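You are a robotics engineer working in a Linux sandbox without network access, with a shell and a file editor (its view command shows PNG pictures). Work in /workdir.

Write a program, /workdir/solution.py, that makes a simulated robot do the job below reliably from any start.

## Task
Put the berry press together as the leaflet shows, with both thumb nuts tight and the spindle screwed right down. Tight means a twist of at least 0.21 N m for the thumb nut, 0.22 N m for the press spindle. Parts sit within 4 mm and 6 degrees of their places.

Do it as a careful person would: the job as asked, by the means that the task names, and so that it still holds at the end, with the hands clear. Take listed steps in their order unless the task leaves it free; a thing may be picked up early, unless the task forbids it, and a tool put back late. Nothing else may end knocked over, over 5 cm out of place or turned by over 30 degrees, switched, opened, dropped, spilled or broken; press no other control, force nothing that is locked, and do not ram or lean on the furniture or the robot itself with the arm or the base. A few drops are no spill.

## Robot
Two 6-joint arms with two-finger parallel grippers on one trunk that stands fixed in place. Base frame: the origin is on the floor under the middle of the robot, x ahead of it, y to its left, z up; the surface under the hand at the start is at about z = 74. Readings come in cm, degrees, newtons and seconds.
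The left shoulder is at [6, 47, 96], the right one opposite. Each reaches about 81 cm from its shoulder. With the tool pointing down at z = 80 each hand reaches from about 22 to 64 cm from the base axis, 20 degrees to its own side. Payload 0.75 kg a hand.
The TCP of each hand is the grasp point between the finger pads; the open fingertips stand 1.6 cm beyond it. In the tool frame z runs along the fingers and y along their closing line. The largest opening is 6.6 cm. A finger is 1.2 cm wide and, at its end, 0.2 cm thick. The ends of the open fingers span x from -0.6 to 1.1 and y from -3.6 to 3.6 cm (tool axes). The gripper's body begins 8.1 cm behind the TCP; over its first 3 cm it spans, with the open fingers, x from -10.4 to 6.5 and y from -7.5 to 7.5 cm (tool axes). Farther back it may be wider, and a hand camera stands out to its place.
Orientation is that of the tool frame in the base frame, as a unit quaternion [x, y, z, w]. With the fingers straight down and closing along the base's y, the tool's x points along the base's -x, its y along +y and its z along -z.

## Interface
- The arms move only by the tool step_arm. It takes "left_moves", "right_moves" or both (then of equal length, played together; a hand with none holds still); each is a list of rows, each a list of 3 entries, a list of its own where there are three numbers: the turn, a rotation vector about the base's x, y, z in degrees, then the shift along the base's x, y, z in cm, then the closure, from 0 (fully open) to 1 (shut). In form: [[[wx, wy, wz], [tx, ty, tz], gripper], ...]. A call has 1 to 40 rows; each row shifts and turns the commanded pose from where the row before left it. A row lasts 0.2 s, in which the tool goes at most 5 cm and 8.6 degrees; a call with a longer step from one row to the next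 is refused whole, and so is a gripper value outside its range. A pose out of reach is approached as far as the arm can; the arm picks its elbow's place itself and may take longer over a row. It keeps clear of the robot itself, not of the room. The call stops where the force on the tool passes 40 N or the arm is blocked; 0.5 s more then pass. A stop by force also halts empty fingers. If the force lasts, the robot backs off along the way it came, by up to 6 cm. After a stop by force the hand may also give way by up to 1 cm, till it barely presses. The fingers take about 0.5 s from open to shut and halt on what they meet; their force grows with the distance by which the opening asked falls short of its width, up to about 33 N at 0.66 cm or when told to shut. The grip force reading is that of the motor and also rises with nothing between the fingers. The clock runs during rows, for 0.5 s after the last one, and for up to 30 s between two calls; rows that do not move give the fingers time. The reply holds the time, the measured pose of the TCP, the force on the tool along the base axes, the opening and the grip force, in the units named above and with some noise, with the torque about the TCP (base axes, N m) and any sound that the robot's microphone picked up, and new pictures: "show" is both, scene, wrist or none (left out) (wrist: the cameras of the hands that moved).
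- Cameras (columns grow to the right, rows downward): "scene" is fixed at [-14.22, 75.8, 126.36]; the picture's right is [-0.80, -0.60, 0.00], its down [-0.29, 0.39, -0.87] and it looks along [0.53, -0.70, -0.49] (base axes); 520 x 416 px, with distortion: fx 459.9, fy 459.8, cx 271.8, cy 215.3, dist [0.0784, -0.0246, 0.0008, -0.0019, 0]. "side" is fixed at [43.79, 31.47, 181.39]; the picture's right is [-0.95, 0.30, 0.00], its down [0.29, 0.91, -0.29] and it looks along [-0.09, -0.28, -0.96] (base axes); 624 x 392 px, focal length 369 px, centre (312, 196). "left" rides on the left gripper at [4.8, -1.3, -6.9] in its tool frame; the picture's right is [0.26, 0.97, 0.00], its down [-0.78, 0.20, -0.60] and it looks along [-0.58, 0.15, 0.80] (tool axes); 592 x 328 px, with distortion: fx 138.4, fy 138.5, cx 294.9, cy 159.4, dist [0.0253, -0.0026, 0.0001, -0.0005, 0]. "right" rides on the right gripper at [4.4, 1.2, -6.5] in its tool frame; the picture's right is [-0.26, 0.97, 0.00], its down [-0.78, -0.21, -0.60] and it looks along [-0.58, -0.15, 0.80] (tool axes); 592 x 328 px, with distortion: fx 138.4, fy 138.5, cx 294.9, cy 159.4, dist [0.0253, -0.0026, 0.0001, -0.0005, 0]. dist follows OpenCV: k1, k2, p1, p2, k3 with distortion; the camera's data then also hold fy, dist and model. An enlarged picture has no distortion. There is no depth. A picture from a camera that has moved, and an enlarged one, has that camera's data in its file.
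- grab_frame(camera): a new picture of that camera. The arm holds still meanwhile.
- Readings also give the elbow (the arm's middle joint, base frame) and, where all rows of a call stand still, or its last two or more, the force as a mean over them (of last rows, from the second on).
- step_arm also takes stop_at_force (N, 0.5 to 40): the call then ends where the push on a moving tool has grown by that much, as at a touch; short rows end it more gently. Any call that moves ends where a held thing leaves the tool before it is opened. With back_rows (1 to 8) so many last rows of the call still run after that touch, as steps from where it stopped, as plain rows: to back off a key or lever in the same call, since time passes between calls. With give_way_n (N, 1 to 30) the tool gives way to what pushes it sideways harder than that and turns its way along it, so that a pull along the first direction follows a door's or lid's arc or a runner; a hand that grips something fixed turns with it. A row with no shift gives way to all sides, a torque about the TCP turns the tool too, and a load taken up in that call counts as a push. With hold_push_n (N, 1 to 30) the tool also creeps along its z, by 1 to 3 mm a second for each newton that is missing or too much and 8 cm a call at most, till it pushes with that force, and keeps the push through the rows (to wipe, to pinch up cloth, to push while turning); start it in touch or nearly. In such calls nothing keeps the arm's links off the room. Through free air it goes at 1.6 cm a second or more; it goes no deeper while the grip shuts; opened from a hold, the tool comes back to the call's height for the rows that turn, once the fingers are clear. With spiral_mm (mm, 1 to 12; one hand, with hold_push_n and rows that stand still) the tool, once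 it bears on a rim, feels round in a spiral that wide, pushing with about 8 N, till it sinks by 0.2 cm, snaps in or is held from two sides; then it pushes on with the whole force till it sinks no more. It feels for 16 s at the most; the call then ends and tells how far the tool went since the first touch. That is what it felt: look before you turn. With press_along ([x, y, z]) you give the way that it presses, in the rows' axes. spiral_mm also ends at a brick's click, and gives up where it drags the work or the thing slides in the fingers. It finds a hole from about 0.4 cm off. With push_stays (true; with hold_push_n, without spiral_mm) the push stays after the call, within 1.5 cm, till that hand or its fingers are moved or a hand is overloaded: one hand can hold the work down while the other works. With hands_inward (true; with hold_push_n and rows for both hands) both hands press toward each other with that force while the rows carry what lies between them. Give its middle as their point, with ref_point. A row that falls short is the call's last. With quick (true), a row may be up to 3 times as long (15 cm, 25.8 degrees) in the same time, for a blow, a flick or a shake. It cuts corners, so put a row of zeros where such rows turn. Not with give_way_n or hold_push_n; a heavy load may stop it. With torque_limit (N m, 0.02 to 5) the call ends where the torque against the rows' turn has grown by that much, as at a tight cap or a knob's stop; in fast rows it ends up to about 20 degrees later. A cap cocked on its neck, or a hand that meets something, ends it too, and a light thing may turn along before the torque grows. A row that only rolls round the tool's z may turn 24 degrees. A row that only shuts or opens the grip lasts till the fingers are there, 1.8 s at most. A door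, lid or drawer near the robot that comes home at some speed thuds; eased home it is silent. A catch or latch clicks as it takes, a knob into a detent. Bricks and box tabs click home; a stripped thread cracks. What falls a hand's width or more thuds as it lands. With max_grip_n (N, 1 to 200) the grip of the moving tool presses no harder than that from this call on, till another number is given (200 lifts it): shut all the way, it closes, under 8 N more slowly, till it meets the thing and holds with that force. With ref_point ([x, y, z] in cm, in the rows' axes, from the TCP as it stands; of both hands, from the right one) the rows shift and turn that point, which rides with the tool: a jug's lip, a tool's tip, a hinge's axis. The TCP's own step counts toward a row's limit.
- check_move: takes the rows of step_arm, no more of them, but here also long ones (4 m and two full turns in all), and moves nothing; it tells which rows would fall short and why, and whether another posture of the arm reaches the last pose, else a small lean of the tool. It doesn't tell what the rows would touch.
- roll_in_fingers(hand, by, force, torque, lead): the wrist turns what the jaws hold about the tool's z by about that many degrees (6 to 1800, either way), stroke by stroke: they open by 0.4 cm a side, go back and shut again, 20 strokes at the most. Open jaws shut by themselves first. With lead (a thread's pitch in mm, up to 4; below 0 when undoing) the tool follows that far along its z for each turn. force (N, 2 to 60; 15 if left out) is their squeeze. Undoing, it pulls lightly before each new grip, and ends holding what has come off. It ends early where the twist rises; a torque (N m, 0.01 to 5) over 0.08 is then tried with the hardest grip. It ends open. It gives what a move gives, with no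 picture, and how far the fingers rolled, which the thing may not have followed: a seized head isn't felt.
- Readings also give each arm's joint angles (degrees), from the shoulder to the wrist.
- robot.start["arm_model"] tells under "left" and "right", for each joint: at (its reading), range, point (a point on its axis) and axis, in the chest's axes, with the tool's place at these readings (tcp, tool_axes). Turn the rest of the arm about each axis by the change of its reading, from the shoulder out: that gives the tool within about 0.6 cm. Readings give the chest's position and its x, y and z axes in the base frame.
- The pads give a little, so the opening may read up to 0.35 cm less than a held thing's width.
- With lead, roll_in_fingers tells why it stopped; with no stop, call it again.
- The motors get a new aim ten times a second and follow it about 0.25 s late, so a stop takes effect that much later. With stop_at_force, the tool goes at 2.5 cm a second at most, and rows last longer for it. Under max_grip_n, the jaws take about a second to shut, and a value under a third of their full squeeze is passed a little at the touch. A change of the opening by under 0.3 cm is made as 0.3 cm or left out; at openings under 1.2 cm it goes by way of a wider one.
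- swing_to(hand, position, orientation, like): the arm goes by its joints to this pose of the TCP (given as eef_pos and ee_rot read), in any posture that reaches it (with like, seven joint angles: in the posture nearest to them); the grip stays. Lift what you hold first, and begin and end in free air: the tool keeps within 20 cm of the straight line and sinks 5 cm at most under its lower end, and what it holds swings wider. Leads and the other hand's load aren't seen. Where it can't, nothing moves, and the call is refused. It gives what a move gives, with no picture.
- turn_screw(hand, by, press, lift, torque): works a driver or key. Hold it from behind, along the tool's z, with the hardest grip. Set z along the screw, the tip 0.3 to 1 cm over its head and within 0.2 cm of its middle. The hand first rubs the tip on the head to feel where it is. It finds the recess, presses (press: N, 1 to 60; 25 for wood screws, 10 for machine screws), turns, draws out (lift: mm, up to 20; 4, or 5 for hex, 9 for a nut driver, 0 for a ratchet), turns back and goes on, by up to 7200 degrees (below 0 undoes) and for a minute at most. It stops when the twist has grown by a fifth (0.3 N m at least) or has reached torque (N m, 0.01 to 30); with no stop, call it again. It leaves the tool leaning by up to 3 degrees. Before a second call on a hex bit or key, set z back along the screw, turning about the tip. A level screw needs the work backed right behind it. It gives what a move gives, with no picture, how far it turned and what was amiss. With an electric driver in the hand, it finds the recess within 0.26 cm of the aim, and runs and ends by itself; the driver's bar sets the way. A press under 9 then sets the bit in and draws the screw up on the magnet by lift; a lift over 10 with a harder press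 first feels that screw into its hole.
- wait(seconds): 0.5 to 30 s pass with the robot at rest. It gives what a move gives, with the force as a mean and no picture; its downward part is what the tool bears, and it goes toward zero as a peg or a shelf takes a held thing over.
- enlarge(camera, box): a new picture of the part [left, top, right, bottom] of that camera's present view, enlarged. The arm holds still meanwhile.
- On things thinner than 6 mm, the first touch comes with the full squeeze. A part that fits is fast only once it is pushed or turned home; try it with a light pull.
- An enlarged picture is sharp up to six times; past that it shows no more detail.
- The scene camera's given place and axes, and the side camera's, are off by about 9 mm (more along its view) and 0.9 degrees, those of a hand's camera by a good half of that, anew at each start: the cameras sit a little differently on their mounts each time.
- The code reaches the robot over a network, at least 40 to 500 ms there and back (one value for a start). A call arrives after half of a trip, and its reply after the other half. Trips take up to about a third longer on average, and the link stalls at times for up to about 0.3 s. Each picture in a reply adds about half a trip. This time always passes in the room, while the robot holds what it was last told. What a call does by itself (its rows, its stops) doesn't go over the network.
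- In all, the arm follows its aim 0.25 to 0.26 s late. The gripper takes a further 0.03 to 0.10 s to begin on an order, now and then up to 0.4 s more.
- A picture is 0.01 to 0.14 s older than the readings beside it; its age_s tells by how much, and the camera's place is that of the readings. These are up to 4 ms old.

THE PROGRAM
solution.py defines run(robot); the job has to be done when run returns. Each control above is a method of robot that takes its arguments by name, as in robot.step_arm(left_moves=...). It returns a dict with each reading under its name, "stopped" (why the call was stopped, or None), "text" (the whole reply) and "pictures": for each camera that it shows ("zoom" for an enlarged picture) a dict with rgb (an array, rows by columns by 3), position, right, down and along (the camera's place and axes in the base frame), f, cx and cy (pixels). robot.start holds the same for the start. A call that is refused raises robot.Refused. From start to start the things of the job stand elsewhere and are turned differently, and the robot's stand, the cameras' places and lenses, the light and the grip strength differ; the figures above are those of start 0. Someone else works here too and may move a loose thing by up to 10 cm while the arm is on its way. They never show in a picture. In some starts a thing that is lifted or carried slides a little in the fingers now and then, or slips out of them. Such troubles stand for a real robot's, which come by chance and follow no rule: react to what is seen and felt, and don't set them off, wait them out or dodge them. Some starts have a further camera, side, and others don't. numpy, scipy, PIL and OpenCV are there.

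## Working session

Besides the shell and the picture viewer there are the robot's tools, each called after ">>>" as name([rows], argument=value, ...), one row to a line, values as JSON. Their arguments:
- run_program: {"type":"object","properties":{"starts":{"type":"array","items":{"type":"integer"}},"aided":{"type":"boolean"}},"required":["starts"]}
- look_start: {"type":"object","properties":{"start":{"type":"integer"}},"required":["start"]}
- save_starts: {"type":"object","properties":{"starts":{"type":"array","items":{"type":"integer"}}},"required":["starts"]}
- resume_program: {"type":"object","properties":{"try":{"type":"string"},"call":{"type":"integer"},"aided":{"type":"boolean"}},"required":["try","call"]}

Start 0 reads:
t: 0.0
left_eef_pos: [34.38, 23.75, 103.7]
left_ee_rot: [0.001, 1.0, 0.004, -0.004]
left_contact_force: [0.1, 0.6, -0.4]
left_ft_torque: [0.01, 0.01, -0.01]
left_finger_gap: 6.6
left_grasp_force: 0.0
left_joint angles: [39.4, 2.0, 0.0, 92.0, 0.0, 86.8, 39.2]
left_elbow: [11.4, 42.62, 125.8]
right_eef_pos: [34.83, -5.14, 96.95]
right_ee_rot: [-0.002, 1.0, -0.007, -0.004]
right_contact_force: [-0.2, -1.6, -0.1]
right_ft_torque: [0.02, 0.01, 0.0]
right_finger_gap: 6.6
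right_grasp_force: 0.1
right_joint angles: [55.4, 32.6, 0.0, 59.5, 0.0, 88.8, 55.2]
right_elbow: [18.0, -29.51, 118.1]
chest position: [-0.01, -0.01, 96.0]
chest axes: [[1.0, 0.0, 0.0], [0.0, 1.0, 0.0], [0.0, 0.0, 1.0]]
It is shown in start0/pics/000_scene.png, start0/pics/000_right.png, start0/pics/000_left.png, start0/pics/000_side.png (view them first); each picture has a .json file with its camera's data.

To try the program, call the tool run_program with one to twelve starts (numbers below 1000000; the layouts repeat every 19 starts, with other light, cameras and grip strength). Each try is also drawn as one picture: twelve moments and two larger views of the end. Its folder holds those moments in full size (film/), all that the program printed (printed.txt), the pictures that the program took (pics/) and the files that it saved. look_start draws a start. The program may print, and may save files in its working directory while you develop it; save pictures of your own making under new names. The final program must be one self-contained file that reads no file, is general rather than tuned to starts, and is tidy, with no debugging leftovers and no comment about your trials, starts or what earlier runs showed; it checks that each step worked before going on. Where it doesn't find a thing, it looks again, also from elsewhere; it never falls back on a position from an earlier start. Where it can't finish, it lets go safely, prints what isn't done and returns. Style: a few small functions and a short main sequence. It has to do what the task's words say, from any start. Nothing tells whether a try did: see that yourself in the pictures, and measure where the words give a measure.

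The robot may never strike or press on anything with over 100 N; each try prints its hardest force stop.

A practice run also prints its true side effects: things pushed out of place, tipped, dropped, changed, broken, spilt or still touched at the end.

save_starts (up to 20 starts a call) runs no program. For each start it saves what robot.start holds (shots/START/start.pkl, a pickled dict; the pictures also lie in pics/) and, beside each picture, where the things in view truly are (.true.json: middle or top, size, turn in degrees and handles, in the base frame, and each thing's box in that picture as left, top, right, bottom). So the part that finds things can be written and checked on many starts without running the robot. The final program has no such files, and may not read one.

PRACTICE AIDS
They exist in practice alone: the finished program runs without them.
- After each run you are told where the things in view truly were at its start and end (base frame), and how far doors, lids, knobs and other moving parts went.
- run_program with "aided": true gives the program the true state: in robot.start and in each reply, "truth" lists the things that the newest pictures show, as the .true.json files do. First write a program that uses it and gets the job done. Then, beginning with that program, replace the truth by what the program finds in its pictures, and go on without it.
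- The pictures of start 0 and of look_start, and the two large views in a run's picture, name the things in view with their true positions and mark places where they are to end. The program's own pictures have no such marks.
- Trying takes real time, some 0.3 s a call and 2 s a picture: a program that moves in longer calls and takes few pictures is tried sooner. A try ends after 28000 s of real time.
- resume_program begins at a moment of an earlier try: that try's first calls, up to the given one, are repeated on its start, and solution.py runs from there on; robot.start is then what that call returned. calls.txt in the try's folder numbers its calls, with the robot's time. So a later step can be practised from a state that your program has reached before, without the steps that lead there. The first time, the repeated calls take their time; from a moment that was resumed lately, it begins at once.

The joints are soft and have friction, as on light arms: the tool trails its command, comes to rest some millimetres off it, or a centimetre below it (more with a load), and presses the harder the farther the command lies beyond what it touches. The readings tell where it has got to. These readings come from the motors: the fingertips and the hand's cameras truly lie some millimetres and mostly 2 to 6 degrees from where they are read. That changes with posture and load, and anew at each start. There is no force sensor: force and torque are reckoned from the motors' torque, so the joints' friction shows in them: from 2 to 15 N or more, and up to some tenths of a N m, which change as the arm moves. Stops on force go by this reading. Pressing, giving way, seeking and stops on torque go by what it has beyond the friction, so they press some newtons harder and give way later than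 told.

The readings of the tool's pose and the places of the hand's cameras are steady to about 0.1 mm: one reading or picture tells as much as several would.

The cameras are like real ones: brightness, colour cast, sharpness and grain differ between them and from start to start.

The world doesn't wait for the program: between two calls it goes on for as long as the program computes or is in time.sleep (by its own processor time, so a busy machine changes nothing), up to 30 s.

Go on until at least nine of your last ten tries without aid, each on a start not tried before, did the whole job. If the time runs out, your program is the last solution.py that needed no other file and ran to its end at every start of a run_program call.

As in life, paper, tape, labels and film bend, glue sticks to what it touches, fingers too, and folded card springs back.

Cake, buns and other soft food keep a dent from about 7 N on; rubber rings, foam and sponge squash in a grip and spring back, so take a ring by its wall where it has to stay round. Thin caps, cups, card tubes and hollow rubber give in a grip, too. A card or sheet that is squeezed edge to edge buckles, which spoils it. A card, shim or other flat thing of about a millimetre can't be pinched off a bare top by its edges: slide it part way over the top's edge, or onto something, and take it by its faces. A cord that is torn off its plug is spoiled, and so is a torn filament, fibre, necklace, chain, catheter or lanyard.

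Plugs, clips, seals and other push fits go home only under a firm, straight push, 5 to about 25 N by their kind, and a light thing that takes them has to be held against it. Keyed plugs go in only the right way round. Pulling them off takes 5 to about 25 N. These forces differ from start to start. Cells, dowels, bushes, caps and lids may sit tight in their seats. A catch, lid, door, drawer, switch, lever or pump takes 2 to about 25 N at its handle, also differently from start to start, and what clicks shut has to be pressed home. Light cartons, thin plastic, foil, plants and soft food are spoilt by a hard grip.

```bash
cd /workdir; ls -laR . | head -50; cat start0/pics/*.json; nproc; free -g
```

```text
.:
total 16
drwxr-xr-x  4 agent agent 4096 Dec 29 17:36 .
drwxr-xr-x 22 root  root  4096 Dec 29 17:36 ..
drwxr-xr-x  2 agent agent 4096 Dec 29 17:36 pics
drwxr-xr-x  3 agent agent 4096 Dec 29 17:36 start0

./pics:
total 8
drwxr-xr-x 2 agent agent 4096 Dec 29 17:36 .
drwxr-xr-x 4 agent agent 4096 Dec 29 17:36 ..

./start0:
total 12
drwxr-xr-x 3 agent agent 4096 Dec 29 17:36 .
drwxr-xr-x 4 agent agent 4096 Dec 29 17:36 ..
drwxr-xr-x 2 agent agent 4096 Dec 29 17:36 pics

./start0/pics:
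total 1320
drwxr-xr-x 2 agent agent   4096 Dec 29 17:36 .
drwxr-xr-x 3 agent agent   4096 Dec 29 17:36 ..
-rw-r--r-- 1 agent agent    274 Jan  1  1970 000_left.json
-rw-r--r-- 1 agent agent 295714 Jan  1  1970 000_left.png
-rw-r--r-- 1 agent agent    277 Jan  1  1970 000_right.json
-rw-r--r-- 1 agent agent 296332 Jan  1  1970 000_right.png
-rw-r--r-- 1 agent agent    274 Jan  1  1970 000_scene.json
-rw-r--r-- 1 agent agent 321414 Jan  1  1970 000_scene.png
-rw-r--r-- 1 agent agent    196 Jan  1  1970 000_side.json
-rw-r--r-- 1 agent agent 402273 Jan  1  1970 000_side.png
{"position": [29.63, 22.51, 110.6], "right": [-0.2532, 0.9674, 0.0105], "down": [0.7821, 0.1982, 0.5908], "along": [0.5694, 0.1578, -0.8068], "f": 138.4, "cx": 294.9, "cy": 159.4, "fy": 138.5, "dist": [0.0253, -0.0026, 0.0001, -0.0005, 0], "model": "radial", "age_s": 0.021}{"position": [30.48, -3.86, 103.52], "right": [0.2531, 0.9673, -0.0167], "down": [0.7818, -0.1943, 0.5925], "along": [0.5698, -0.1631, -0.8054], "f": 138.4, "cx": 294.9, "cy": 159.4, "fy": 138.5, "dist": [0.0253, -0.0026, 0.0001, -0.0005, 0], "model": "radial", "age_s": 0.033}{"position": [-14.22, 75.8, 126.36], "right": [-0.7988, -0.6016, 0.0], "down": [-0.2924, 0.3883, -0.8739], "along": [0.5257, -0.6981, -0.486], "f": 459.9, "cx": 271.8, "cy": 215.3, "fy": 459.8, "dist": [0.0784, -0.0246, 0.0008, -0.0019, 0], "model": "radial", "age_s": 0.04}{"position": [43.79, 31.47, 181.39], "right": [-0.9528, 0.3037, 0.0], "down": [0.2904, 0.9112, -0.2923], "along": [-0.0888, -0.2785, -0.9563], "f": 369.3, "cx": 312.0, "cy": 196.0, "age_s": 0.058}2
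               total        used        free      shared  buff/cache   available
Mem:               3           0           3           0           0           3
Swap:              0           0           0
```

View /workdir/start0/pics/000_scene.png

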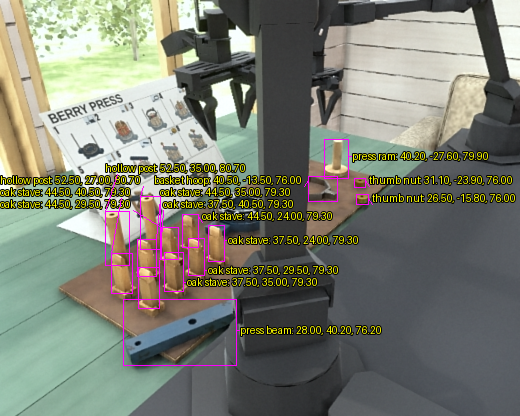

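View /workdir/start0/pics/000_right.png

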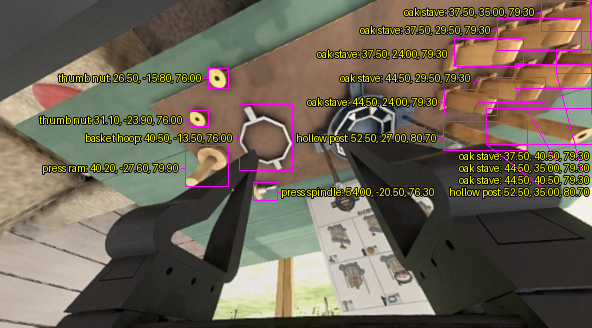

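View /workdir/start0/pics/000_left.png

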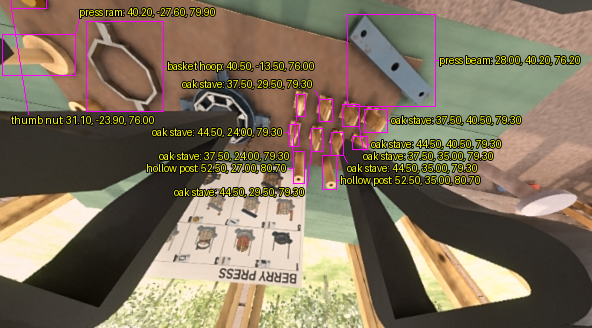

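View /workdir/start0/pics/000_side.png

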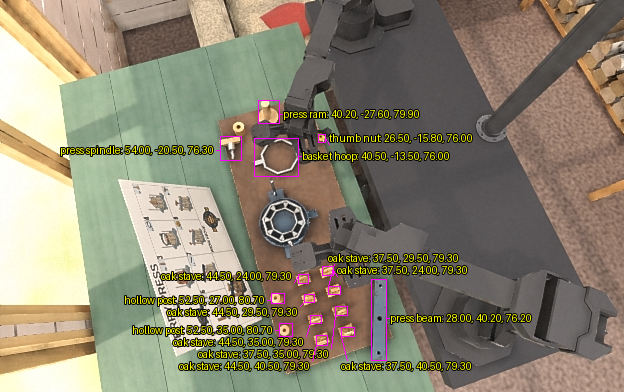

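>>> save_starts(starts=[0,1,2,3,4,5,6,7,8,9,10,11,12,13,14,15,16,17,18])

```text
shots/0: start.pkl, pics/000_scene.true.json, pics/000_right.true.json, pics/000_left.true.json, pics/000_side.true.json
shots/1: start.pkl, pics/000_scene.true.json, pics/000_right.true.json, pics/000_left.true.json, pics/000_side.true.json
shots/2: start.pkl, pics/000_scene.true.json, pics/000_right.true.json, pics/000_left.true.json, pics/000_side.true.json
shots/3: start.pkl, pics/000_scene.true.json, pics/000_right.true.json, pics/000_left.true.json, pics/000_side.true.json
shots/4: start.pkl, pics/000_scene.true.json, pics/000_right.true.json, pics/000_left.true.json, pics/000_side.true.json
shots/5: start.pkl, pics/000_scene.true.json, pics/000_right.true.json, pics/000_left.true.json, pics/000_side.true.json
shots/6: start.pkl, pics/000_scene.true.json, pics/000_right.true.json, pics/000_left.true.json, pics/000_side.true.json
shots/7: start.pkl, pics/000_scene.true.json, pics/000_right.true.json, pics/000_left.true.json, pics/000_side.true.json
shots/8: start.pkl, pics/000_scene.true.json, pics/000_right.true.json, pics/000_left.true.json, pics/000_side.true.json
shots/9: start.pkl, pics/000_scene.true.json, pics/000_right.true.json, pics/000_left.true.json, pics/000_side.true.json
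shots/10: start.pkl, pics/000_scene.true.json, pics/000_right.true.json, pics/000_left.true.json, pics/000_side.true.json
shots/11: start.pkl, pics/000_scene.true.json, pics/000_right.true.json, pics/000_left.true.json, pics/000_side.true.json
shots/12: start.pkl, pics/000_scene.true.json, pics/000_right.true.json, pics/000_left.true.json, pics/000_side.true.json
shots/13: start.pkl, pics/000_scene.true.json, pics/000_right.true.json, pics/000_left.true.json, pics/000_side.true.json
shots/14: start.pkl, pics/000_scene.true.json, pics/000_right.true.json, pics/000_left.true.json, pics/000_side.true.json
shots/15: start.pkl, pics/000_scene.true.json, pics/000_right.true.json, pics/000_left.true.json, pics/000_side.true.json
shots/16: start.pkl, pics/000_scene.true.json, pics/000_right.true.json, pics/000_left.true.json, pics/000_side.true.json
shots/17: start.pkl, pics/000_scene.true.json, pics/000_right.true.json, pics/000_left.true.json, pics/000_side.true.json
shots/18: start.pkl, pics/000_scene.true.json, pics/000_right.true.json, pics/000_left.true.json, pics/000_side.true.json
```

```bash
cd /workdir; ls shots shots/0 shots/0/pics; cat shots/0/pics/*side*.true.json; python3 -c "
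import pickle
d=pickle.load(open('shots/0/start.pkl','rb'))
for k,v in d.items():
    if k!='pictures': print(k,v)
print({k:list(v.keys()) for k,v in d['pictures'].items()})
"; python3 --version; pip list 2>/dev/null
```

```text
shots:
0
1
10
11
12
13
14
15
16
17
18
2
3
4
5
6
7
8
9

shots/0:
pics
start.pkl

shots/0/pics:
000_left.json
000_left.png
000_left.true.json
000_right.json
000_right.png
000_right.true.json
000_scene.json
000_scene.png
000_scene.true.json
000_side.json
000_side.png
000_side.true.json
{"time_s": 0.0, "things": [{"name": "oak stave", "centre": [37.5, 24.0, 79.3], "size": [1.4, 2.5, 8.2], "yaw": -90.0, "tilt": 0, "foot_top_z": [75.2, 83.4], "box": [322, 266, 333, 275]}, {"name": "oak stave", "centre": [37.5, 29.5, 79.3], "size": [1.4, 2.5, 8.2], "yaw": -90.0, "tilt": 0, "foot_top_z": [75.2, 83.4], "box": [328, 286, 340, 294]}, {"name": "oak stave", "centre": [37.5, 35.0, 79.3], "size": [1.4, 2.5, 8.2], "yaw": -90.0, "tilt": 0, "foot_top_z": [75.2, 83.4], "box": [335, 306, 347, 315]}, {"name": "oak stave", "centre": [37.5, 40.5, 79.3], "size": [1.4, 2.5, 8.2], "yaw": -90.0, "tilt": 0, "foot_top_z": [75.2, 83.4], "box": [341, 327, 354, 336]}, {"name": "oak stave", "centre": [44.5, 24.0, 79.3], "size": [1.4, 2.5, 8.2], "yaw": -90.0, "tilt": 0, "foot_top_z": [75.2, 83.4], "box": [298, 274, 308, 283]}, {"name": "oak stave", "centre": [44.5, 29.5, 79.3], "size": [1.4, 2.5, 8.2], "yaw": -90.0, "tilt": 0, "foot_top_z": [75.2, 83.4], "box": [304, 294, 314, 302]}, {"name": "oak stave", "centre": [44.5, 35.0, 79.3], "size": [1.4, 2.5, 8.2], "yaw": -90.0, "tilt": 0, "foot_top_z": [75.2, 83.4], "box": [310, 315, 321, 323]}, {"name": "oak stave", "centre": [44.5, 40.5, 79.3], "size": [1.4, 2.5, 8.2], "yaw": -90.0, "tilt": 0, "foot_top_z": [75.2, 83.4], "box": [316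, 335, 327, 345]}, {"name": "basket hoop", "centre": [40.5, -13.5, 76.0], "size": [10.9, 16.2, 1.6], "yaw": -90.0, "tilt": 0, "foot_top_z": [75.2, 76.8], "box": [254, 138, 298, 176]}, {"name": "press ram", "centre": [40.2, -27.6, 79.9], "size": [6.4, 6.4, 9.5], "yaw": -151.0, "tilt": 0, "foot_top_z": [75.2, 84.7], "box": [258, 100, 279, 123]}, {"name": "press beam", "centre": [28.0, 40.2, 76.2], "size": [20.4, 3.2, 2.0], "yaw": -112.0, "tilt": 0, "foot_top_z": [75.2, 77.2], "box": [371, 279, 386, 360]}, {"name": "hollow post", "centre": [52.5, 27.0, 80.7], "size": [2.4, 2.4, 11.0], "yaw": -90.0, "tilt": 0, "foot_top_z": [75.2, 86.2], "box": [271, 293, 284, 303]}, {"name": "hollow post", "centre": [52.5, 35.0, 80.7], "size": [2.4, 2.4, 11.0], "yaw": -90.0, "tilt": 0, "foot_top_z": [75.2, 86.2], "box": [279, 323, 292, 336]}, {"name": "thumb nut", "centre": [26.5, -15.8, 76.0], "size": [2.9, 2.9, 1.6], "yaw": -111.0, "tilt": 0, "foot_top_z": [75.2, 76.8], "box": [318, 134, 325, 142]}, {"name": "thumb nut", "centre": [31.1, -23.9, 76.0], "size": [2.9, 2.9, 1.6], "yaw": 178.0, "tilt": 0, "foot_top_z": [75.2, 76.8]}, {"name": "press spindle", "centre": [54.0, -20.5, 76.3], "size": [6.4, 2.2, 7.0], "yaw": -4.0, "tilt": 90, "foot_top_z": [75.2, 77.4], "box": [220, 136, 241, 160]}]}stopped None
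text t: 0.0
left_eef_pos: [34.38, 23.75, 103.7]
left_ee_rot: [0.001, 1.0, 0.004, -0.004]
left_contact_force: [0.1, 0.6, -0.4]
left_ft_torque: [0.01, 0.01, -0.01]
left_finger_gap: 6.6
left_grasp_force: 0.0
left_joint angles: [39.4, 2.0, 0.0, 92.0, 0.0, 86.8, 39.2]
left_elbow: [11.4, 42.62, 125.8]
right_eef_pos: [34.83, -5.14, 96.95]
right_ee_rot: [-0.002, 1.0, -0.007, -0.004]
right_contact_force: [-0.2, -1.6, -0.1]
right_ft_torque: [0.02, 0.01, 0.0]
right_finger_gap: 6.6
right_grasp_force: 0.1
right_joint angles: [55.4, 32.6, 0.0, 59.5, 0.0, 88.8, 55.2]
right_elbow: [18.0, -29.51, 118.1]
chest position: [-0.01, -0.01, 96.0]
chest axes: [[1.0, 0.0, 0.0], [0.0, 1.0, 0.0], [0.0, 0.0, 1.0]]
t 0.0
left_eef_pos [34.38, 23.75, 103.7]
left_ee_rot [0.001, 1.0, 0.004, -0.004]
left_contact_force [0.1, 0.6, -0.4]
left_ft_torque [0.01, 0.01, -0.01]
left_finger_gap 6.6
left_grasp_force 0.0
left_joint angles [39.4, 2.0, 0.0, 92.0, 0.0, 86.8, 39.2]
left_elbow [11.4, 42.62, 125.8]
right_eef_pos [34.83, -5.14, 96.95]
right_ee_rot [-0.002, 1.0, -0.007, -0.004]
right_contact_force [-0.2, -1.6, -0.1]
right_ft_torque [0.02, 0.01, 0.0]
right_finger_gap 6.6
right_grasp_force 0.1
right_joint angles [55.4, 32.6, 0.0, 59.5, 0.0, 88.8, 55.2]
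right_elbow [18.0, -29.51, 118.1]
chest position [-0.01, -0.01, 96.0]
chest axes [[1.0, 0.0, 0.0], [0.0, 1.0, 0.0], [0.0, 0.0, 1.0]]
arm_model {'left': {'at': [39.37, 2.02, 0.0, 92.01, -0.04, 86.76, 39.18], 'range': [[-175.0, 175.0], [-104.0, 70.0], [0.0, 0.0], [2.0, 178.0], [-175.0, 175.0], [-105.0, 126.0], [-175.0, 175.0]], 'point': [[6.0, 47.0, -4.8], [6.0, 47.0, 0.0], [6.0, 47.0, 0.0], [11.42, 42.56, 29.77], [26.84, 29.9, 28.37], [34.55, 23.57, 27.67], [34.45, 23.67, 17.19]], 'axis': [[0.0, 0.0, -1.0], [0.6343, 0.7731, 0.0], [0.0, 0.0, 0.0], [0.6343, 0.7731, 0.0], [-0.7712, 0.6327, 0.0702], [0.6343, 0.7731, 0.0007], [0.0101, -0.0092, 0.9999]], 'slides': [False, False, False, False, False, False, False], 'tcp': [34.36, 23.76, 7.69], 'tool_axes': [[-1.0, 0.0025, 0.0093], [0.0026, 1.0, 0.0091], [-0.0093, 0.0092, -0.9999]]}, 'right': {'at': [55.44, 32.62, 0.0, 59.52, 0.0, 88.84, 55.23], 'range': [[-175.0, 175.0], [-104.0, 70.0], [0.0, 0.0], [2.0, 178.0], [-175.0, 175.0], [-105.0, 126.0], [-175.0, 175.0]], 'point': [[6.0, -47.0, -4.81], [6.0, -47.0, 0.0], [6.0, -47.0, 0.0], [18.02, -29.55, 22.06], [29.36, -13.09, 21.31], [35.02, -4.86, 20.93], [34.92, -5.01, 10.46]], 'axis': [[0.0, 0.0, 1.0], [-0.8236, 0.5672, 0.0], [0.0, 0.0, 0.0], [-0.8236, 0.5672, 0.0], [0.5668, 0.823, -0.0375], [-0.8236, 0.5672, 0.0], [-0.0098, -0.0142, -0.9999]], 'slides': [False, False, False, False, False, False, False], 'tcp': [34.84, -5.14, 0.96], 'tool_axes': [[-1.0, -0.0028, 0.009], [-0.003, 0.9999, -0.0142], [-0.009, -0.0142, -0.9999]]}}
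{'scene': ['position', 'right', 'down', 'along', 'f', 'cx', 'cy', 'fy', 'dist', 'model', 'age_s', 'rgb'], 'right': ['position', 'right', 'down', 'along', 'f', 'cx', 'cy', 'fy', 'dist', 'model', 'age_s', 'rgb'], 'left': ['position', 'right', 'down', 'along', 'f', 'cx', 'cy', 'fy', 'dist', 'model', 'age_s', 'rgb'], 'side': ['position', 'right', 'down', 'along', 'f', 'cx', 'cy', 'age_s', 'rgb']}
Python 3.13.15
```

```bash
cd /workdir; python3 -c "
import json,glob
for s in range(19):
    seen={}
    for c in ['side','scene','left','right']:
        try: d=json.load(open(f'shots/{s}/pics/000_{c}.true.json'))
        except: print('no',c); continue
        for t in d['things']:
            seen[(t['name'],tuple(t['centre']))]=t
    print('START',s)
    for k in sorted(seen):
        t=seen[k]
        if t['name']=='oak stave':
            print('  st',t['centre'][:2],t['yaw'],end='')
        else: print('\n  ',t['name'],t['centre'],t['size'],t['yaw'],t['tilt'],t['foot_top_z'],end='')
    print()
" | head -150
python3 -c "
import cv2,numpy as np
for c in ['side','scene']:
    ims=[cv2.imread(f'shots/{s}/pics/000_{c}.png') for s in range(19)]
    print([i.shape for i in ims])
"; python3 -c "
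import cv2, scipy, numpy, PIL; print(cv2.__version__, scipy.__version__, numpy.__version__, PIL.__version__)
import matplotlib"; which gcc g++ cc
```

```text
START 0

   basket hoop [40.5, -13.5, 76.0] [10.9, 16.2, 1.6] -90.0 0 [75.2, 76.8]
   hollow post [52.5, 27.0, 80.7] [2.4, 2.4, 11.0] -90.0 0 [75.2, 86.2]
   hollow post [52.5, 35.0, 80.7] [2.4, 2.4, 11.0] -90.0 0 [75.2, 86.2]  st [37.5, 24.0] -90.0  st [37.5, 29.5] -90.0  st [37.5, 35.0] -90.0  st [37.5, 40.5] -90.0  st [44.5, 24.0] -90.0  st [44.5, 29.5] -90.0  st [44.5, 35.0] -90.0  st [44.5, 40.5] -90.0
   press beam [28.0, 40.2, 76.2] [20.4, 3.2, 2.0] -112.0 0 [75.2, 77.2]
   press ram [40.2, -27.6, 79.9] [6.4, 6.4, 9.5] -151.0 0 [75.2, 84.7]
   press spindle [54.0, -20.5, 76.3] [6.4, 2.2, 7.0] -4.0 90 [75.2, 77.4]
   thumb nut [26.5, -15.8, 76.0] [2.9, 2.9, 1.6] -111.0 0 [75.2, 76.8]
   thumb nut [31.1, -23.9, 76.0] [2.9, 2.9, 1.6] 178.0 0 [75.2, 76.8]
START 1

   basket hoop [40.5, -18.5, 76.0] [10.9, 16.2, 1.6] -90.0 0 [75.2, 76.8]
   hollow post [52.5, 22.0, 80.7] [2.4, 2.4, 11.0] -90.0 0 [75.2, 86.2]
   hollow post [52.5, 30.0, 80.7] [2.4, 2.4, 11.0] -90.0 0 [75.2, 86.2]  st [37.5, 19.0] -90.0  st [37.5, 24.5] -90.0  st [37.5, 30.0] -90.0  st [37.5, 35.5] -90.0  st [44.5, 19.0] -90.0  st [44.5, 24.5] -90.0  st [44.5, 30.0] -90.0  st [44.5, 35.5] -90.0
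   press beam [30.2, 4.3, 76.2] [20.4, 3.2, 2.0] -93.0 0 [75.2, 77.2]
   press ram [37.2, -30.8, 79.9] [6.4, 6.4, 9.5] 46.0 0 [75.2, 84.7]
   press spindle [46.2, -29.6, 76.3] [6.4, 2.2, 7.0] 161.0 90 [75.2, 77.4]
   thumb nut [24.6, -30.8, 75.0] [2.9, 2.9, 1.6] -88.0 22 [73.6, 76.5]
   thumb nut [25.0, -12.4, 75.3] [2.9, 2.9, 1.6] 88.0 53 [73.3, 77.3]
START 2

   basket hoop [45.5, -28.5, 76.0] [10.9, 16.2, 1.6] -90.0 0 [75.2, 76.8]
   hollow post [57.5, 12.0, 80.7] [2.4, 2.4, 11.0] -90.0 0 [75.2, 86.2]
   hollow post [57.5, 20.0, 80.7] [2.4, 2.4, 11.0] -90.0 0 [75.2, 86.2]  st [42.5, 9.0] -90.0  st [42.5, 14.5] -90.0  st [42.5, 20.0] -90.0  st [42.5, 25.5] -90.0  st [49.5, 9.0] -90.0  st [49.5, 14.5] -90.0  st [49.5, 20.0] -90.0  st [49.5, 25.5] -90.0
   press beam [33.1, 11.7, 76.2] [20.4, 3.2, 2.0] -81.0 0 [75.2, 77.2]
   press ram [40.8, -49.0, 79.5] [6.4, 6.4, 9.5] -100.0 23 [73.7, 85.3]
   press spindle [57.2, -38.2, 76.3] [6.4, 2.2, 7.0] 89.0 90 [75.2, 77.4]
   thumb nut [29.9, -26.4, 75.1] [2.9, 2.9, 1.6] -56.0 24 [73.5, 76.6]
   thumb nut [38.1, -39.9, 76.0] [2.9, 2.9, 1.6] 164.0 0 [75.2, 76.8]
START 3

   basket hoop [35.5, -28.5, 76.0] [10.9, 16.2, 1.6] -90.0 0 [75.2, 76.8]
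   hollow post [47.5, 12.0, 80.7] [2.4, 2.4, 11.0] -90.0 0 [75.2, 86.2]
   hollow post [47.5, 20.0, 80.7] [2.4, 2.4, 11.0] -90.0 0 [75.2, 86.2]  st [32.5, 9.0] -90.0  st [32.5, 14.5] -90.0  st [32.5, 20.0] -90.0  st [32.5, 25.5] -90.0  st [39.5, 9.0] -90.0  st [39.5, 14.5] -90.0  st [39.5, 20.0] -90.0  st [39.5, 25.5] -90.0
   press beam [22.7, 10.2, 76.2] [20.4, 3.2, 2.0] 81.0 0 [75.2, 77.2]
   press ram [32.4, -40.2, 79.9] [6.4, 6.4, 9.5] 7.0 0 [75.2, 84.7]
   press spindle [50.2, -36.7, 76.3] [6.4, 2.2, 7.0] -113.0 90 [75.2, 77.4]
   thumb nut [22.3, -40.4, 76.0] [2.9, 2.9, 1.6] -139.0 0 [75.2, 76.8]
   thumb nut [23.6, -21.7, 76.0] [2.9, 2.9, 1.6] 96.0 0 [75.2, 76.8]
START 4

   basket hoop [35.5, -18.5, 76.0] [10.9, 16.2, 1.6] -90.0 0 [75.2, 76.8]
   hollow post [47.5, 22.0, 80.7] [2.4, 2.4, 11.0] -90.0 0 [75.2, 86.2]
   hollow post [47.5, 30.0, 80.7] [2.4, 2.4, 11.0] -90.0 0 [75.2, 86.2]  st [32.5, 19.0] -90.0  st [32.5, 24.5] -90.0  st [32.5, 30.0] -90.0  st [32.5, 35.5] -90.0  st [39.5, 19.0] -90.0  st [39.5, 24.5] -90.0  st [39.5, 30.0] -90.0  st [39.5, 35.5] -90.0
   press beam [22.6, 25.9, 76.2] [20.4, 3.2, 2.0] 100.0 0 [75.2, 77.2]
   press ram [34.0, -32.8, 79.9] [6.4, 6.4, 9.5] -143.0 0 [75.2, 84.7]
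   press spindle [45.0, -31.0, 78.9] [6.4, 2.2, 7.0] -90.0 0 [75.4, 82.4]
   thumb nut [19.7, -15.2, 75.3] [2.9, 2.9, 1.6] -91.0 90 [73.4, 77.2]
   thumb nut [21.1, -30.3, 76.0] [2.9, 2.9, 1.6] -13.0 0 [75.2, 76.8]
START 5

   basket hoop [35.5, -18.5, 76.0] [10.9, 16.2, 1.6] -90.0 0 [75.2, 76.8]
   hollow post [47.5, 22.0, 80.7] [2.4, 2.4, 11.0] -90.0 0 [75.2, 86.2]
   hollow post [47.5, 30.0, 80.7] [2.4, 2.4, 11.0] -90.0 0 [75.2, 86.2]  st [32.5, 19.0] -90.0  st [32.5, 24.5] -90.0  st [32.5, 30.0] -90.0  st [32.5, 35.5] -90.0  st [39.5, 19.0] -90.0  st [39.5, 24.5] -90.0  st [39.5, 30.0] -90.0  st [39.5, 35.5] -90.0
   press beam [27.6, 31.7, 76.2] [20.4, 3.2, 2.0] 95.0 0 [75.2, 77.2]
   press ram [28.6, -36.7, 79.9] [6.4, 6.4, 9.5] 64.0 0 [75.2, 84.7]
   press spindle [40.6, -26.9, 76.3] [6.4, 2.2, 7.0] 36.0 90 [75.2, 77.4]
   thumb nut [19.4, -17.1, 75.3] [2.9, 2.9, 1.6] 81.0 90 [73.4, 77.2]
   thumb nut [27.4, -27.4, 76.0] [2.9, 2.9, 1.6] -18.0 0 [75.2, 76.8]
START 6

   basket hoop [44.6, -44.2, 75.7] [10.9, 16.2, 1.6] 82.0 9 [73.9, 77.5]
   hollow post [62.5, 17.0, 80.7] [2.4, 2.4, 11.0] -90.0 0 [75.2, 86.2]
   hollow post [62.5, 25.0, 80.7] [2.4, 2.4, 11.0] -90.0 0 [75.2, 86.2]  st [47.5, 14.0] -90.0  st [47.5, 19.5] -90.0  st [47.5, 25.0] -90.0  st [47.5, 30.5] -90.0  st [54.5, 14.0] -90.0  st [54.5, 19.5] -90.0  st [54.5, 25.0] -90.0  st [54.5, 30.5] -90.0
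   press beam [37.0, 30.7, 76.2] [20.4, 3.2, 2.0] 105.0 0 [75.2, 77.2]
   press ram [36.8, -7.1, 79.9] [6.4, 6.4, 9.5] 176.0 0 [75.2, 84.7]
   press spindle [60.0, -36.0, 78.9] [6.4, 2.2, 7.0] -90.0 0 [75.4, 82.4]
   thumb nut [34.9, -20.5, 75.0] [2.9, 2.9, 1.6] 155.0 25 [73.5, 76.6]
   thumb nut [45.6, -31.9, 76.0] [2.9, 2.9, 1.6] -95.0 0 [75.2, 76.8]
START 7

   basket hoop [40.5, -13.5, 76.0] [10.9, 16.2, 1.6] -90.0 0 [75.2, 76.8]
   hollow post [52.5, 27.0, 80.7] [2.4, 2.4, 11.0] -90.0 0 [75.2, 86.2]
   hollow post [52.5, 35.0, 80.7] [2.4, 2.4, 11.0] -90.0 0 [75.2, 86.2]  st [37.5, 24.0] -90.0  st [37.5, 29.5] -90.0  st [37.5, 35.0] -90.0  st [37.5, 40.5] -90.0  st [44.5, 24.0] -90.0  st [44.5, 29.5] -90.0  st [44.5, 35.0] -90.0  st [44.5, 40.5] -90.0
   press beam [34.8, 47.0, 75.9] [20.4, 3.2, 2.0] 172.0 18 [74.0, 77.8]
   press ram [27.3, -34.0, 79.5] [6.4, 6.4, 9.5] -119.0 24 [73.4, 85.6]
   press spindle [51.7, -23.7, 76.3] [6.4, 2.2, 7.0] -147.0 90 [75.2, 77.4]
   thumb nut [28.9, -8.5, 76.0] [2.9, 2.9, 1.6] -132.0 0 [75.2, 76.8]
   thumb nut [32.3, -22.9, 76.0] [2.9, 2.9, 1.6] 45.0 0 [75.2, 76.8]
START 8

   basket hoop [33.3, -19.3, 76.0] [10.9, 16.2, 1.6] 176.0 0 [75.2, 76.8]
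   hollow post [47.5, 22.0, 80.7] [2.4, 2.4, 11.0] -90.0 0 [75.2, 86.2]
   hollow post [47.5, 30.0, 80.7] [2.4, 2.4, 11.0] -90.0 0 [75.2, 86.2]  st [32.5, 19.0] -90.0  st [32.5, 24.5] -90.0  st [32.5, 30.0] -90.0  st [32.5, 35.5] -90.0  st [39.5, 19.0] -90.0  st [39.5, 24.5] -90.0  st [39.5, 30.0] -90.0  st [39.5, 35.5] -90.0
   press beam [25.0, 27.0, 76.2] [20.4, 3.2, 2.0] -90.0 0 [75.2, 77.2]
   press ram [24.4, -39.0, 79.5] [6.4, 6.4, 9.5] -169.0 23 [73.7, 85.3]
   press spindle [45.0, -31.0, 78.9] [6.4, 2.2, 7.0] -90.0 0 [75.4, 82.4]
   thumb nut [20.0, -28.0, 75.3] [2.9, 2.9, 1.6] 54.0 50 [73.2, 77.4]
   thumb nut [35.6, -32.6, 76.0] [2.9, 2.9, 1.6] 156.0 0 [75.2, 76.8]
START 9

   basket hoop [40.5, -33.5, 76.0] [10.9, 16.2, 1.6] -90.0 0 [75.2, 76.8]
   hollow post [52.5, 7.0, 80.7] [2.4, 2.4, 11.0] -90.0 0 [75.2, 86.2]
   hollow post [52.5, 15.0, 80.7] [2.4, 2.4, 11.0] -90.0 0 [75.2, 86.2]  st [37.5, 4.0] -90.0  st [37.5, 9.5] -90.0  st [37.5, 15.0] -90.0  st [37.5, 20.5] -90.0  st [44.5, 4.0] -90.0  st [44.5, 9.5] -90.0  st [44.5, 15.0] -90.0  st [44.5, 20.5] -90.0
   press beam [38.5, 28.3, 75.0] [20.4, 3.2, 2.0] 4.0 0 [74.0, 76.0]
   press ram [53.4, -50.8, 79.9] [6.4, 6.4, 9.5] 125.0 0 [75.2, 84.7]
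   press spindle [47.7, -43.7, 76.3] [6.4, 2.2, 7.0] 150.0 90 [75.2, 77.4]
   thumb nut [25.0, -29.1, 75.3] [2.9, 2.9, 1.6] 92.0 56 [73.3, 77.3]
   thumb nut [29.5, -43.0, 76.0] [2.9, 2.9, 1.6] -90.0 0 [75.2, 76.8]
START 10

   basket hoop [41.1, -11.0, 76.0] [10.9, 16.2, 1.6] 92.0 0 [75.2, 76.8]
   hollow post [52.5, 27.0, 80.7] [2.4, 2.4, 11.0] -90.0 0 [75.2, 86.2]
   hollow post [52.5, 35.0, 80.7] [2.4, 2.4, 11.0] -90.0 0 [75.2, 86.2]  st [37.5, 24.0] -90.0  st [37.5, 29.5] -90.0  st [37.5, 35.0] -90.0  st [37.5, 40.5] -90.0  st [44.5, 24.0] -90.0  st [44.5, 29.5] -90.0  st [44.5, 35.0] -90.0  st [44.5, 40.5] -90.0
   press beam [29.6, 43.1, 76.2] [20.4, 3.2, 2.0] 104.0 0 [75.2, 77.2]
   press ram [39.8, -35.2, 79.3] [6.4, 6.4, 9.5] -94.0 14 [73.9, 84.7]
   press spindle [47.5, -24.3, 76.3] [6.4, 2.2, 7.0] 153.0 90 [75.2, 77.4]
   thumb nut [26.6, -21.6, 76.0] [2.9, 2.9, 1.6] -54.0 0 [75.2, 76.8]
   thumb nut [28.3, -4.9, 76.0] [2.9, 2.9, 1.6] 99.0 0 [75.2, 76.8]
START 11

   basket hoop [40.5, -18.5, 76.0] [10.9, 16.2, 1.6] -90.0 0 [75.2, 76.8]
   hollow post [52.5, 22.0, 80.7] [2.4, 2.4, 11.0] -90.0 0 [75.2, 86.2]
   hollow post [52.5, 30.0, 80.7] [2.4, 2.4, 11.0] -90.0 0 [75.2, 86.2]  st [37.5, 19.0] -90.0  st [37.5, 24.5] -90.0  st [37.5, 30.0] -90.0  st [37.5, 35.5] -90.0  st [44.5, 19.0] -90.0  st [44.5, 24.5] -90.0  st [44.5, 30.0] -90.0  st [44.5, 35.5] -90.0
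   press beam [37.2, 42.1, 75.7] [20.4, 3.2, 2.0] 180.0 32 [74.0, 77.4]
   press ram [43.6, -39.8, 79.3] [6.4, 6.4, 9.5] 76.0 15 [73.7, 85.0]
   press spindle [50.0, -31.0, 78.9] [6.4, 2.2, 7.0] -90.0 0 [75.4, 82.4]
   thumb nut [26.3, -25.3, 76.0] [2.9, 2.9, 1.6] -100.0 0 [75.2, 76.8]
   thumb nut [31.9, -31.0, 76.0] [2.9, 2.9, 1.6] -141.0 0 [75.2, 76.8]
START 12

   basket hoop [40.5, -23.5, 76.0] [10.9, 16.2, 1.6] -90.0 0 [75.2, 76.8]
   hollow post [52.5, 17.0, 80.7] [2.4, 2.4, 11.0] -90.0 0 [75.2, 86.2]
   hollow post [52.5, 25.0, 80.7] [2.4, 2.4, 11.0] -90.0 0 [75.2, 86.2]  st [37.5, 14.0] -90.0  st [37.5, 19.5] -90.0  st [37.5, 25.0] -90.0  st [37.5, 30.5] -90.0  st [44.5, 14.0] -90.0  st [44.5, 19.5] -90.0  st [44.5, 25.0] -90.0  st [44.5, 30.5] -90.0
   press beam [29.8, 16.9, 76.2] [20.4, 3.2, 2.0] -96.0 0 [75.2, 77.2]
   press ram [28.5, -40.4, 79.9] [6.4, 6.4, 9.5] -95.0 0 [75.2, 84.7]
   press spindle [50.0, -36.0, 78.9] [6.4, 2.2, 7.0] -90.0 0 [75.4, 82.4]
   thumb nut [24.9, -25.7, 75.0] [2.9, 2.9, 1.6] -162.0 24 [73.6, 76.5]
   thumb nut [40.0, -32.1, 76.0] [2.9, 2.9, 1.6] -104.0 0 [75.2, 76.8]
START 13

   basket hoop [40.5, -23.5, 76.0] [10.9, 16.2, 1.6] -90.0 0 [75.2, 76.8]
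   hollow post [52.5, 17.0, 80.7] [2.4, 2.4, 11.0] -90.0 0 [75.2, 86.2]
   hollow post [52.5, 25.0, 80.7] [2.4, 2.4, 11.0] -90.0 0 [75.2, 86.2]  st [37.5, 14.0] -90.0  st [37.5, 19.5] -90.0  st [37.5, 25.0] -90.0  st [37.5, 30.5] -90.0  st [44.5, 14.0] -90.0  st [44.5, 19.5] -90.0  st [44.5, 25.0] -90.0  st [44.5, 30.5] -90.0
   press beam [28.4, 13.6, 76.2] [20.4, 3.2, 2.0] -73.0 0 [75.2, 77.2]
   press ram [41.8, -38.1, 79.9] [6.4, 6.4, 9.5] 83.0 0 [75.2, 84.7]
   press spindle [55.4, -34.1, 76.3] [6.4, 2.2, 7.0] -46.0 90 [74.9, 77.7]
   thumb nut [26.8, -33.3, 76.0] [2.9, 2.9, 1.6] 119.0 0 [75.2, 76.8]
   thumb nut [32.1, -36.7, 76.0] [2.9, 2.9, 1.6] 31.0 0 [75.2, 76.8]
START 14

   basket hoop [50.5, -18.5, 76.0] [10.9, 16.2, 1.6] -90.0 0 [75.2, 76.8]
   hollow post [62.5, 22.0, 80.7] [2.4, 2.4, 11.0] -90.0 0 [75.2, 86.2]
   hollow post [62.5, 30.0, 80.7] [2.4, 2.4, 11.0] -90.0 0 [75.2, 86.2]  st [47.5, 19.0] -90.0  st [47.5, 24.5] -90.0  st [47.5, 30.0] -90.0  st [47.5, 35.5] -90.0  st [54.5, 19.0] -90.0  st [54.5, 24.5] -90.0  st [54.5, 30.0] -90.0  st [54.5, 35.5] -90.0
   press beam [36.7, 15.2, 76.2] [20.4, 3.2, 2.0] -84.0 0 [75.2, 77.2]
   press ram [48.1, -33.8, 79.9] [6.4, 6.4, 9.5] 150.0 0 [75.2, 84.7]
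   press spindle [65.7, -27.4, 76.6] [6.4, 2.2, 7.0] 122.0 112 [73.7, 79.4]
   thumb nut [34.7, -19.8, 75.0] [2.9, 2.9, 1.6] -93.0 23 [73.5, 76.5]
   thumb nut [36.6, -30.5, 76.0] [2.9, 2.9, 1.6] -132.0 0 [75.2, 76.8]
[(392, 624, 3), (392, 624, 3), (392, 624, 3), (392, 624, 3), (392, 624, 3), (392, 624, 3), (392, 624, 3), (392, 624, 3), (392, 624, 3), (392, 624, 3), (392, 624, 3), (392, 624, 3), (392, 624, 3), (392, 624, 3), (392, 624, 3), (392, 624, 3), (392, 624, 3), (392, 624, 3), (392, 624, 3)]
[(416, 520, 3), (416, 520, 3), (416, 520, 3), (416, 520, 3), (416, 520, 3), (416, 520, 3), (416, 520, 3), (416, 520, 3), (416, 520, 3), (416, 520, 3), (416, 520, 3), (416, 520, 3), (416, 520, 3), (416, 520, 3), (416, 520, 3), (416, 520, 3), (416, 520, 3), (416, 520, 3), (416, 520, 3)]
4.12.0 1.16.1 2.3.5 12.3.0Traceback (most recent call last):
  File "<string>", line 3, in <module>
    import matplotlib
ModuleNotFoundError: No module named 'matplotlib'
which: no gcc in (/usr/local/sbin:/usr/local/bin:/usr/sbin:/usr/bin:/sbin:/bin)
which: no g++ in (/usr/local/sbin:/usr/local/bin:/usr/sbin:/usr/bin:/sbin:/bin)
which: no cc in (/usr/local/sbin:/usr/local/bin:/usr/sbin:/usr/bin:/sbin:/bin)
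```

```bash
cd /workdir; python3 -c "
import json,glob
for s in range(15,19):
    seen={}
    for c in ['side','scene','left','right']:
        try: d=json.load(open(f'shots/{s}/pics/000_{c}.true.json'))
        except: print('no',c); continue
        for t in d['things']:
            seen[(t['name'],tuple(t['centre']))]=t
    print('START',s)
    for k in sorted(seen):
        t=seen[k]
        if t['name']=='oak stave':
            print('  st',t['centre'][:2],t['yaw'],end='')
        else: print('\n  ',t['name'],t['centre'],t['size'],t['yaw'],t['tilt'],t['foot_top_z'],end='')
    print()
import pickle
for s in range(19):
    d=pickle.load(open(f'shots/{s}/start.pkl','rb'))
    print(s,d['left_eef_pos'],d['right_eef_pos'],d['chest position'],d['arm_model']['left']['point'][1],d['pictures']['scene']['position'],d['pictures']['side']['position'],d['pictures']['left']['f'])
"
python3 -c "
import cv2,numpy as np
for c in ['side','scene']:
    ims=[cv2.imread(f'shots/{s}/pics/000_{c}.png') for s in range(19)]
    ims.append(ims[0]*0)
    for k in range(2):
        sub=ims[k*9:k*9+9]
        cv2.imwrite(f'/tmp/m_{c}{k}.png',np.vstack([np.hstack(sub[i*3:i*3+3]) for i in range(3)]))
"
```

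```text
START 15

   basket hoop [35.5, -28.5, 76.0] [10.9, 16.2, 1.6] -90.0 0 [75.2, 76.8]
   hollow post [47.5, 12.0, 80.7] [2.4, 2.4, 11.0] -90.0 0 [75.2, 86.2]
   hollow post [47.5, 20.0, 80.7] [2.4, 2.4, 11.0] -90.0 0 [75.2, 86.2]  st [32.5, 9.0] -90.0  st [32.5, 14.5] -90.0  st [32.5, 20.0] -90.0  st [32.5, 25.5] -90.0  st [39.5, 9.0] -90.0  st [39.5, 14.5] -90.0  st [39.5, 20.0] -90.0  st [39.5, 25.5] -90.0
   press beam [23.9, 22.3, 76.2] [20.4, 3.2, 2.0] 113.0 0 [75.2, 77.2]
   press ram [36.1, -45.2, 79.9] [6.4, 6.4, 9.5] -173.0 0 [75.2, 84.7]
   press spindle [51.5, -41.6, 76.3] [6.4, 2.2, 7.0] -145.0 90 [75.2, 77.4]
   thumb nut [21.7, -28.6, 76.0] [2.9, 2.9, 1.6] -172.0 0 [75.2, 76.8]
   thumb nut [23.3, -42.5, 76.0] [2.9, 2.9, 1.6] -112.0 0 [75.2, 76.8]
START 16

   basket hoop [40.5, -33.5, 76.0] [10.9, 16.2, 1.6] -90.0 0 [75.2, 76.8]
   hollow post [52.5, 7.0, 80.7] [2.4, 2.4, 11.0] -90.0 0 [75.2, 86.2]
   hollow post [52.5, 15.0, 80.7] [2.4, 2.4, 11.0] -90.0 0 [75.2, 86.2]  st [37.5, 4.0] -90.0  st [37.5, 9.5] -90.0  st [37.5, 15.0] -90.0  st [37.5, 20.5] -90.0  st [44.5, 4.0] -90.0  st [44.5, 9.5] -90.0  st [44.5, 15.0] -90.0  st [44.5, 20.5] -90.0
   press beam [31.7, 10.3, 76.2] [20.4, 3.2, 2.0] -90.0 0 [75.2, 77.2]
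   press ram [41.0, -46.0, 79.9] [6.4, 6.4, 9.5] -90.0 0 [75.2, 84.7]
   press spindle [58.2, -43.4, 75.4] [6.4, 2.2, 7.0] 153.0 99 [73.7, 77.0]
   thumb nut [28.0, -31.7, 76.0] [2.9, 2.9, 1.6] -74.0 0 [75.2, 76.8]
   thumb nut [29.2, -41.5, 76.0] [2.9, 2.9, 1.6] 101.0 0 [75.2, 76.8]
START 17

   basket hoop [50.5, -18.5, 76.0] [10.9, 16.2, 1.6] -90.0 0 [75.2, 76.8]
   hollow post [62.5, 22.0, 80.7] [2.4, 2.4, 11.0] -90.0 0 [75.2, 86.2]
   hollow post [62.5, 30.0, 80.7] [2.4, 2.4, 11.0] -90.0 0 [75.2, 86.2]  st [47.5, 19.0] -90.0  st [47.5, 24.5] -90.0  st [47.5, 30.0] -90.0  st [47.5, 35.5] -90.0  st [54.5, 19.0] -90.0  st [54.5, 24.5] -90.0  st [54.5, 30.0] -90.0  st [54.5, 35.5] -90.0
   press beam [33.6, 17.6, 75.6] [20.4, 3.2, 2.0] 92.0 90 [74.0, 77.2]
   press ram [41.9, -39.1, 79.5] [6.4, 6.4, 9.5] -27.0 21 [73.5, 85.5]
   press spindle [60.0, -31.0, 78.9] [6.4, 2.2, 7.0] -90.0 0 [75.4, 82.4]
   thumb nut [34.9, -18.5, 75.2] [2.9, 2.9, 1.6] -136.0 52 [73.3, 77.2]
   thumb nut [38.9, -28.7, 76.0] [2.9, 2.9, 1.6] -99.0 0 [75.2, 76.8]
START 18

   basket hoop [40.5, -28.5, 76.0] [10.9, 16.2, 1.6] -90.0 0 [75.2, 76.8]
   hollow post [52.5, 12.0, 80.7] [2.4, 2.4, 11.0] -90.0 0 [75.2, 86.2]
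   hollow post [52.5, 20.0, 80.7] [2.4, 2.4, 11.0] -90.0 0 [75.2, 86.2]  st [37.5, 9.0] -90.0  st [37.5, 14.5] -90.0  st [37.5, 20.0] -90.0  st [37.5, 25.5] -90.0  st [44.5, 9.0] -90.0  st [44.5, 14.5] -90.0  st [44.5, 20.0] -90.0  st [44.5, 25.5] -90.0
   press beam [23.2, 21.9, 75.6] [20.4, 3.2, 2.0] -87.0 90 [74.0, 77.2]
   press ram [26.4, -44.5, 79.9] [6.4, 6.4, 9.5] 178.0 0 [75.2, 84.7]
   press spindle [46.8, -39.6, 76.3] [6.4, 2.2, 7.0] 169.0 90 [75.2, 77.4]
   thumb nut [24.9, -32.4, 75.1] [2.9, 2.9, 1.6] 59.0 25 [73.5, 76.6]
   thumb nut [33.2, -42.3, 76.0] [2.9, 2.9, 1.6] 30.0 0 [75.2, 76.8]
0 [34.38, 23.75, 103.7] [34.83, -5.14, 96.95] [-0.01, -0.01, 96.0] [6.0, 47.0, 0.0] [-14.22  75.8  126.36] [ 43.79  31.47 181.39] 138.4
1 [34.8, 23.18, 106.47] [27.58, -8.7, 106.52] [0.01, -0.01, 95.99] [6.0, 47.0, 0.0] [  7.45 -79.69 107.75] [ 58.43  -7.4  176.5 ] 138.4
2 [26.5, 11.7, 108.09] [26.49, -11.43, 106.53] [-0.02, 0.01, 96.0] [6.0, 47.0, 0.0] [ 17.94  71.15 112.23] [ 52.33 -17.04 182.87] 138.4
3 [32.51, 13.71, 100.4] [31.96, -15.08, 106.05] [0.02, 0.01, 96.0] [6.0, 47.0, 0.0] [  8.25  71.11 119.27] [ 56.6  -29.99 174.9 ] 138.4
4 [40.58, 27.37, 104.6] [34.59, -6.5, 99.78] [0.01, -0.0, 96.01] [6.0, 47.0, 0.0] [  7.42 -82.32 114.99] [ 32.66  -8.9  180.76] 138.4
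5 [30.12, 18.59, 108.7] [34.0, -9.01, 97.0] [-0.0, 0.0, 96.0] [6.0, 47.0, 0.0] [  8.11  81.82 120.93] [ 52.39 -19.69 176.95] 138.4
6 [31.23, 16.61, 106.95] [32.97, -12.44, 102.58] [-0.01, 0.0, 96.0] [6.0, 47.0, 0.0] [ 25.64  83.42 119.05] [ 70.27 -22.72 180.86] 138.4
7 [33.48, 24.95, 107.42] [34.89, -5.04, 102.94] [-0.01, 0.02, 95.99] [6.0, 47.0, 0.0] [  1.35  87.94 120.77] [ 34.42 -21.66 181.89] 138.4
8 [36.13, 20.9, 101.42] [34.36, -7.94, 100.79] [-0.01, -0.01, 96.0] [6.0, 47.0, 0.0] [ 31.74  89.08 115.18] [  6.44   5.29 183.02] 138.4
9 [33.99, 9.16, 97.06] [37.19, -18.9, 100.68] [-0.01, -0.01, 96.0] [6.0, 47.0, 0.0] [ 34.7  110.69 126.74] [ 71.78 -20.38 179.78] 138.4
10 [46.72, 33.98, 99.12] [34.99, -4.01, 96.94] [-0.01, -0.03, 95.98] [6.0, 47.0, 0.0] [ 19.01 -82.19 119.72] [ 21.43   2.29 186.96] 138.4
11 [30.23, 18.35, 107.98] [33.15, -12.05, 103.08] [-0.01, -0.0, 96.0] [6.0, 47.0, 0.0] [ 26.15  89.25 111.99] [ 62.63 -20.16 179.82] 138.4
12 [32.98, 12.55, 104.27] [27.79, -7.57, 105.39] [-0.02, 0.0, 95.99] [6.0, 47.0, 0.0] [  5.34 -87.79 119.83] [ 49.68   3.63 180.96] 138.4
13 [32.62, 13.55, 104.87] [32.82, -12.85, 101.26] [-0.01, -0.0, 95.99] [6.0, 47.0, 0.0] [ 13.06  77.96 117.19] [ 56.18   1.15 181.33] 138.4
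14 [33.62, 24.74, 109.47] [34.38, -7.69, 103.75] [0.01, -0.0, 95.99] [6.0, 47.0, 0.0] [ 12.39  77.93 118.  ] [ 50.03 -10.32 182.61] 138.4
15 [27.69, 8.21, 104.92] [29.89, -18.96, 109.57] [0.0, 0.01, 96.0] [6.0, 47.0, 0.0] [ -5.68 103.64 140.28] [ 40.7  -25.17 183.64] 138.4
16 [33.35, 11.72, 104.1] [37.29, -27.0, 105.84] [-0.0, 0.01, 96.01] [6.0, 47.0, 0.0] [ 14.82  67.16 125.1 ] [ 48.09 -43.65 177.22] 138.4
17 [34.87, 23.0, 108.22] [33.78, -9.84, 99.46] [0.01, -0.0, 95.99] [6.0, 47.0, 0.0] [ 25.15  82.38 124.53] [ 21.48 -12.22 182.43] 138.4
18 [32.58, 13.56, 101.08] [38.88, -22.25, 99.94] [0.0, -0.02, 96.0] [6.0, 47.0, 0.0] [ 25.3  -98.18 120.39] [ 11.72 -31.05 182.72] 138.4
```

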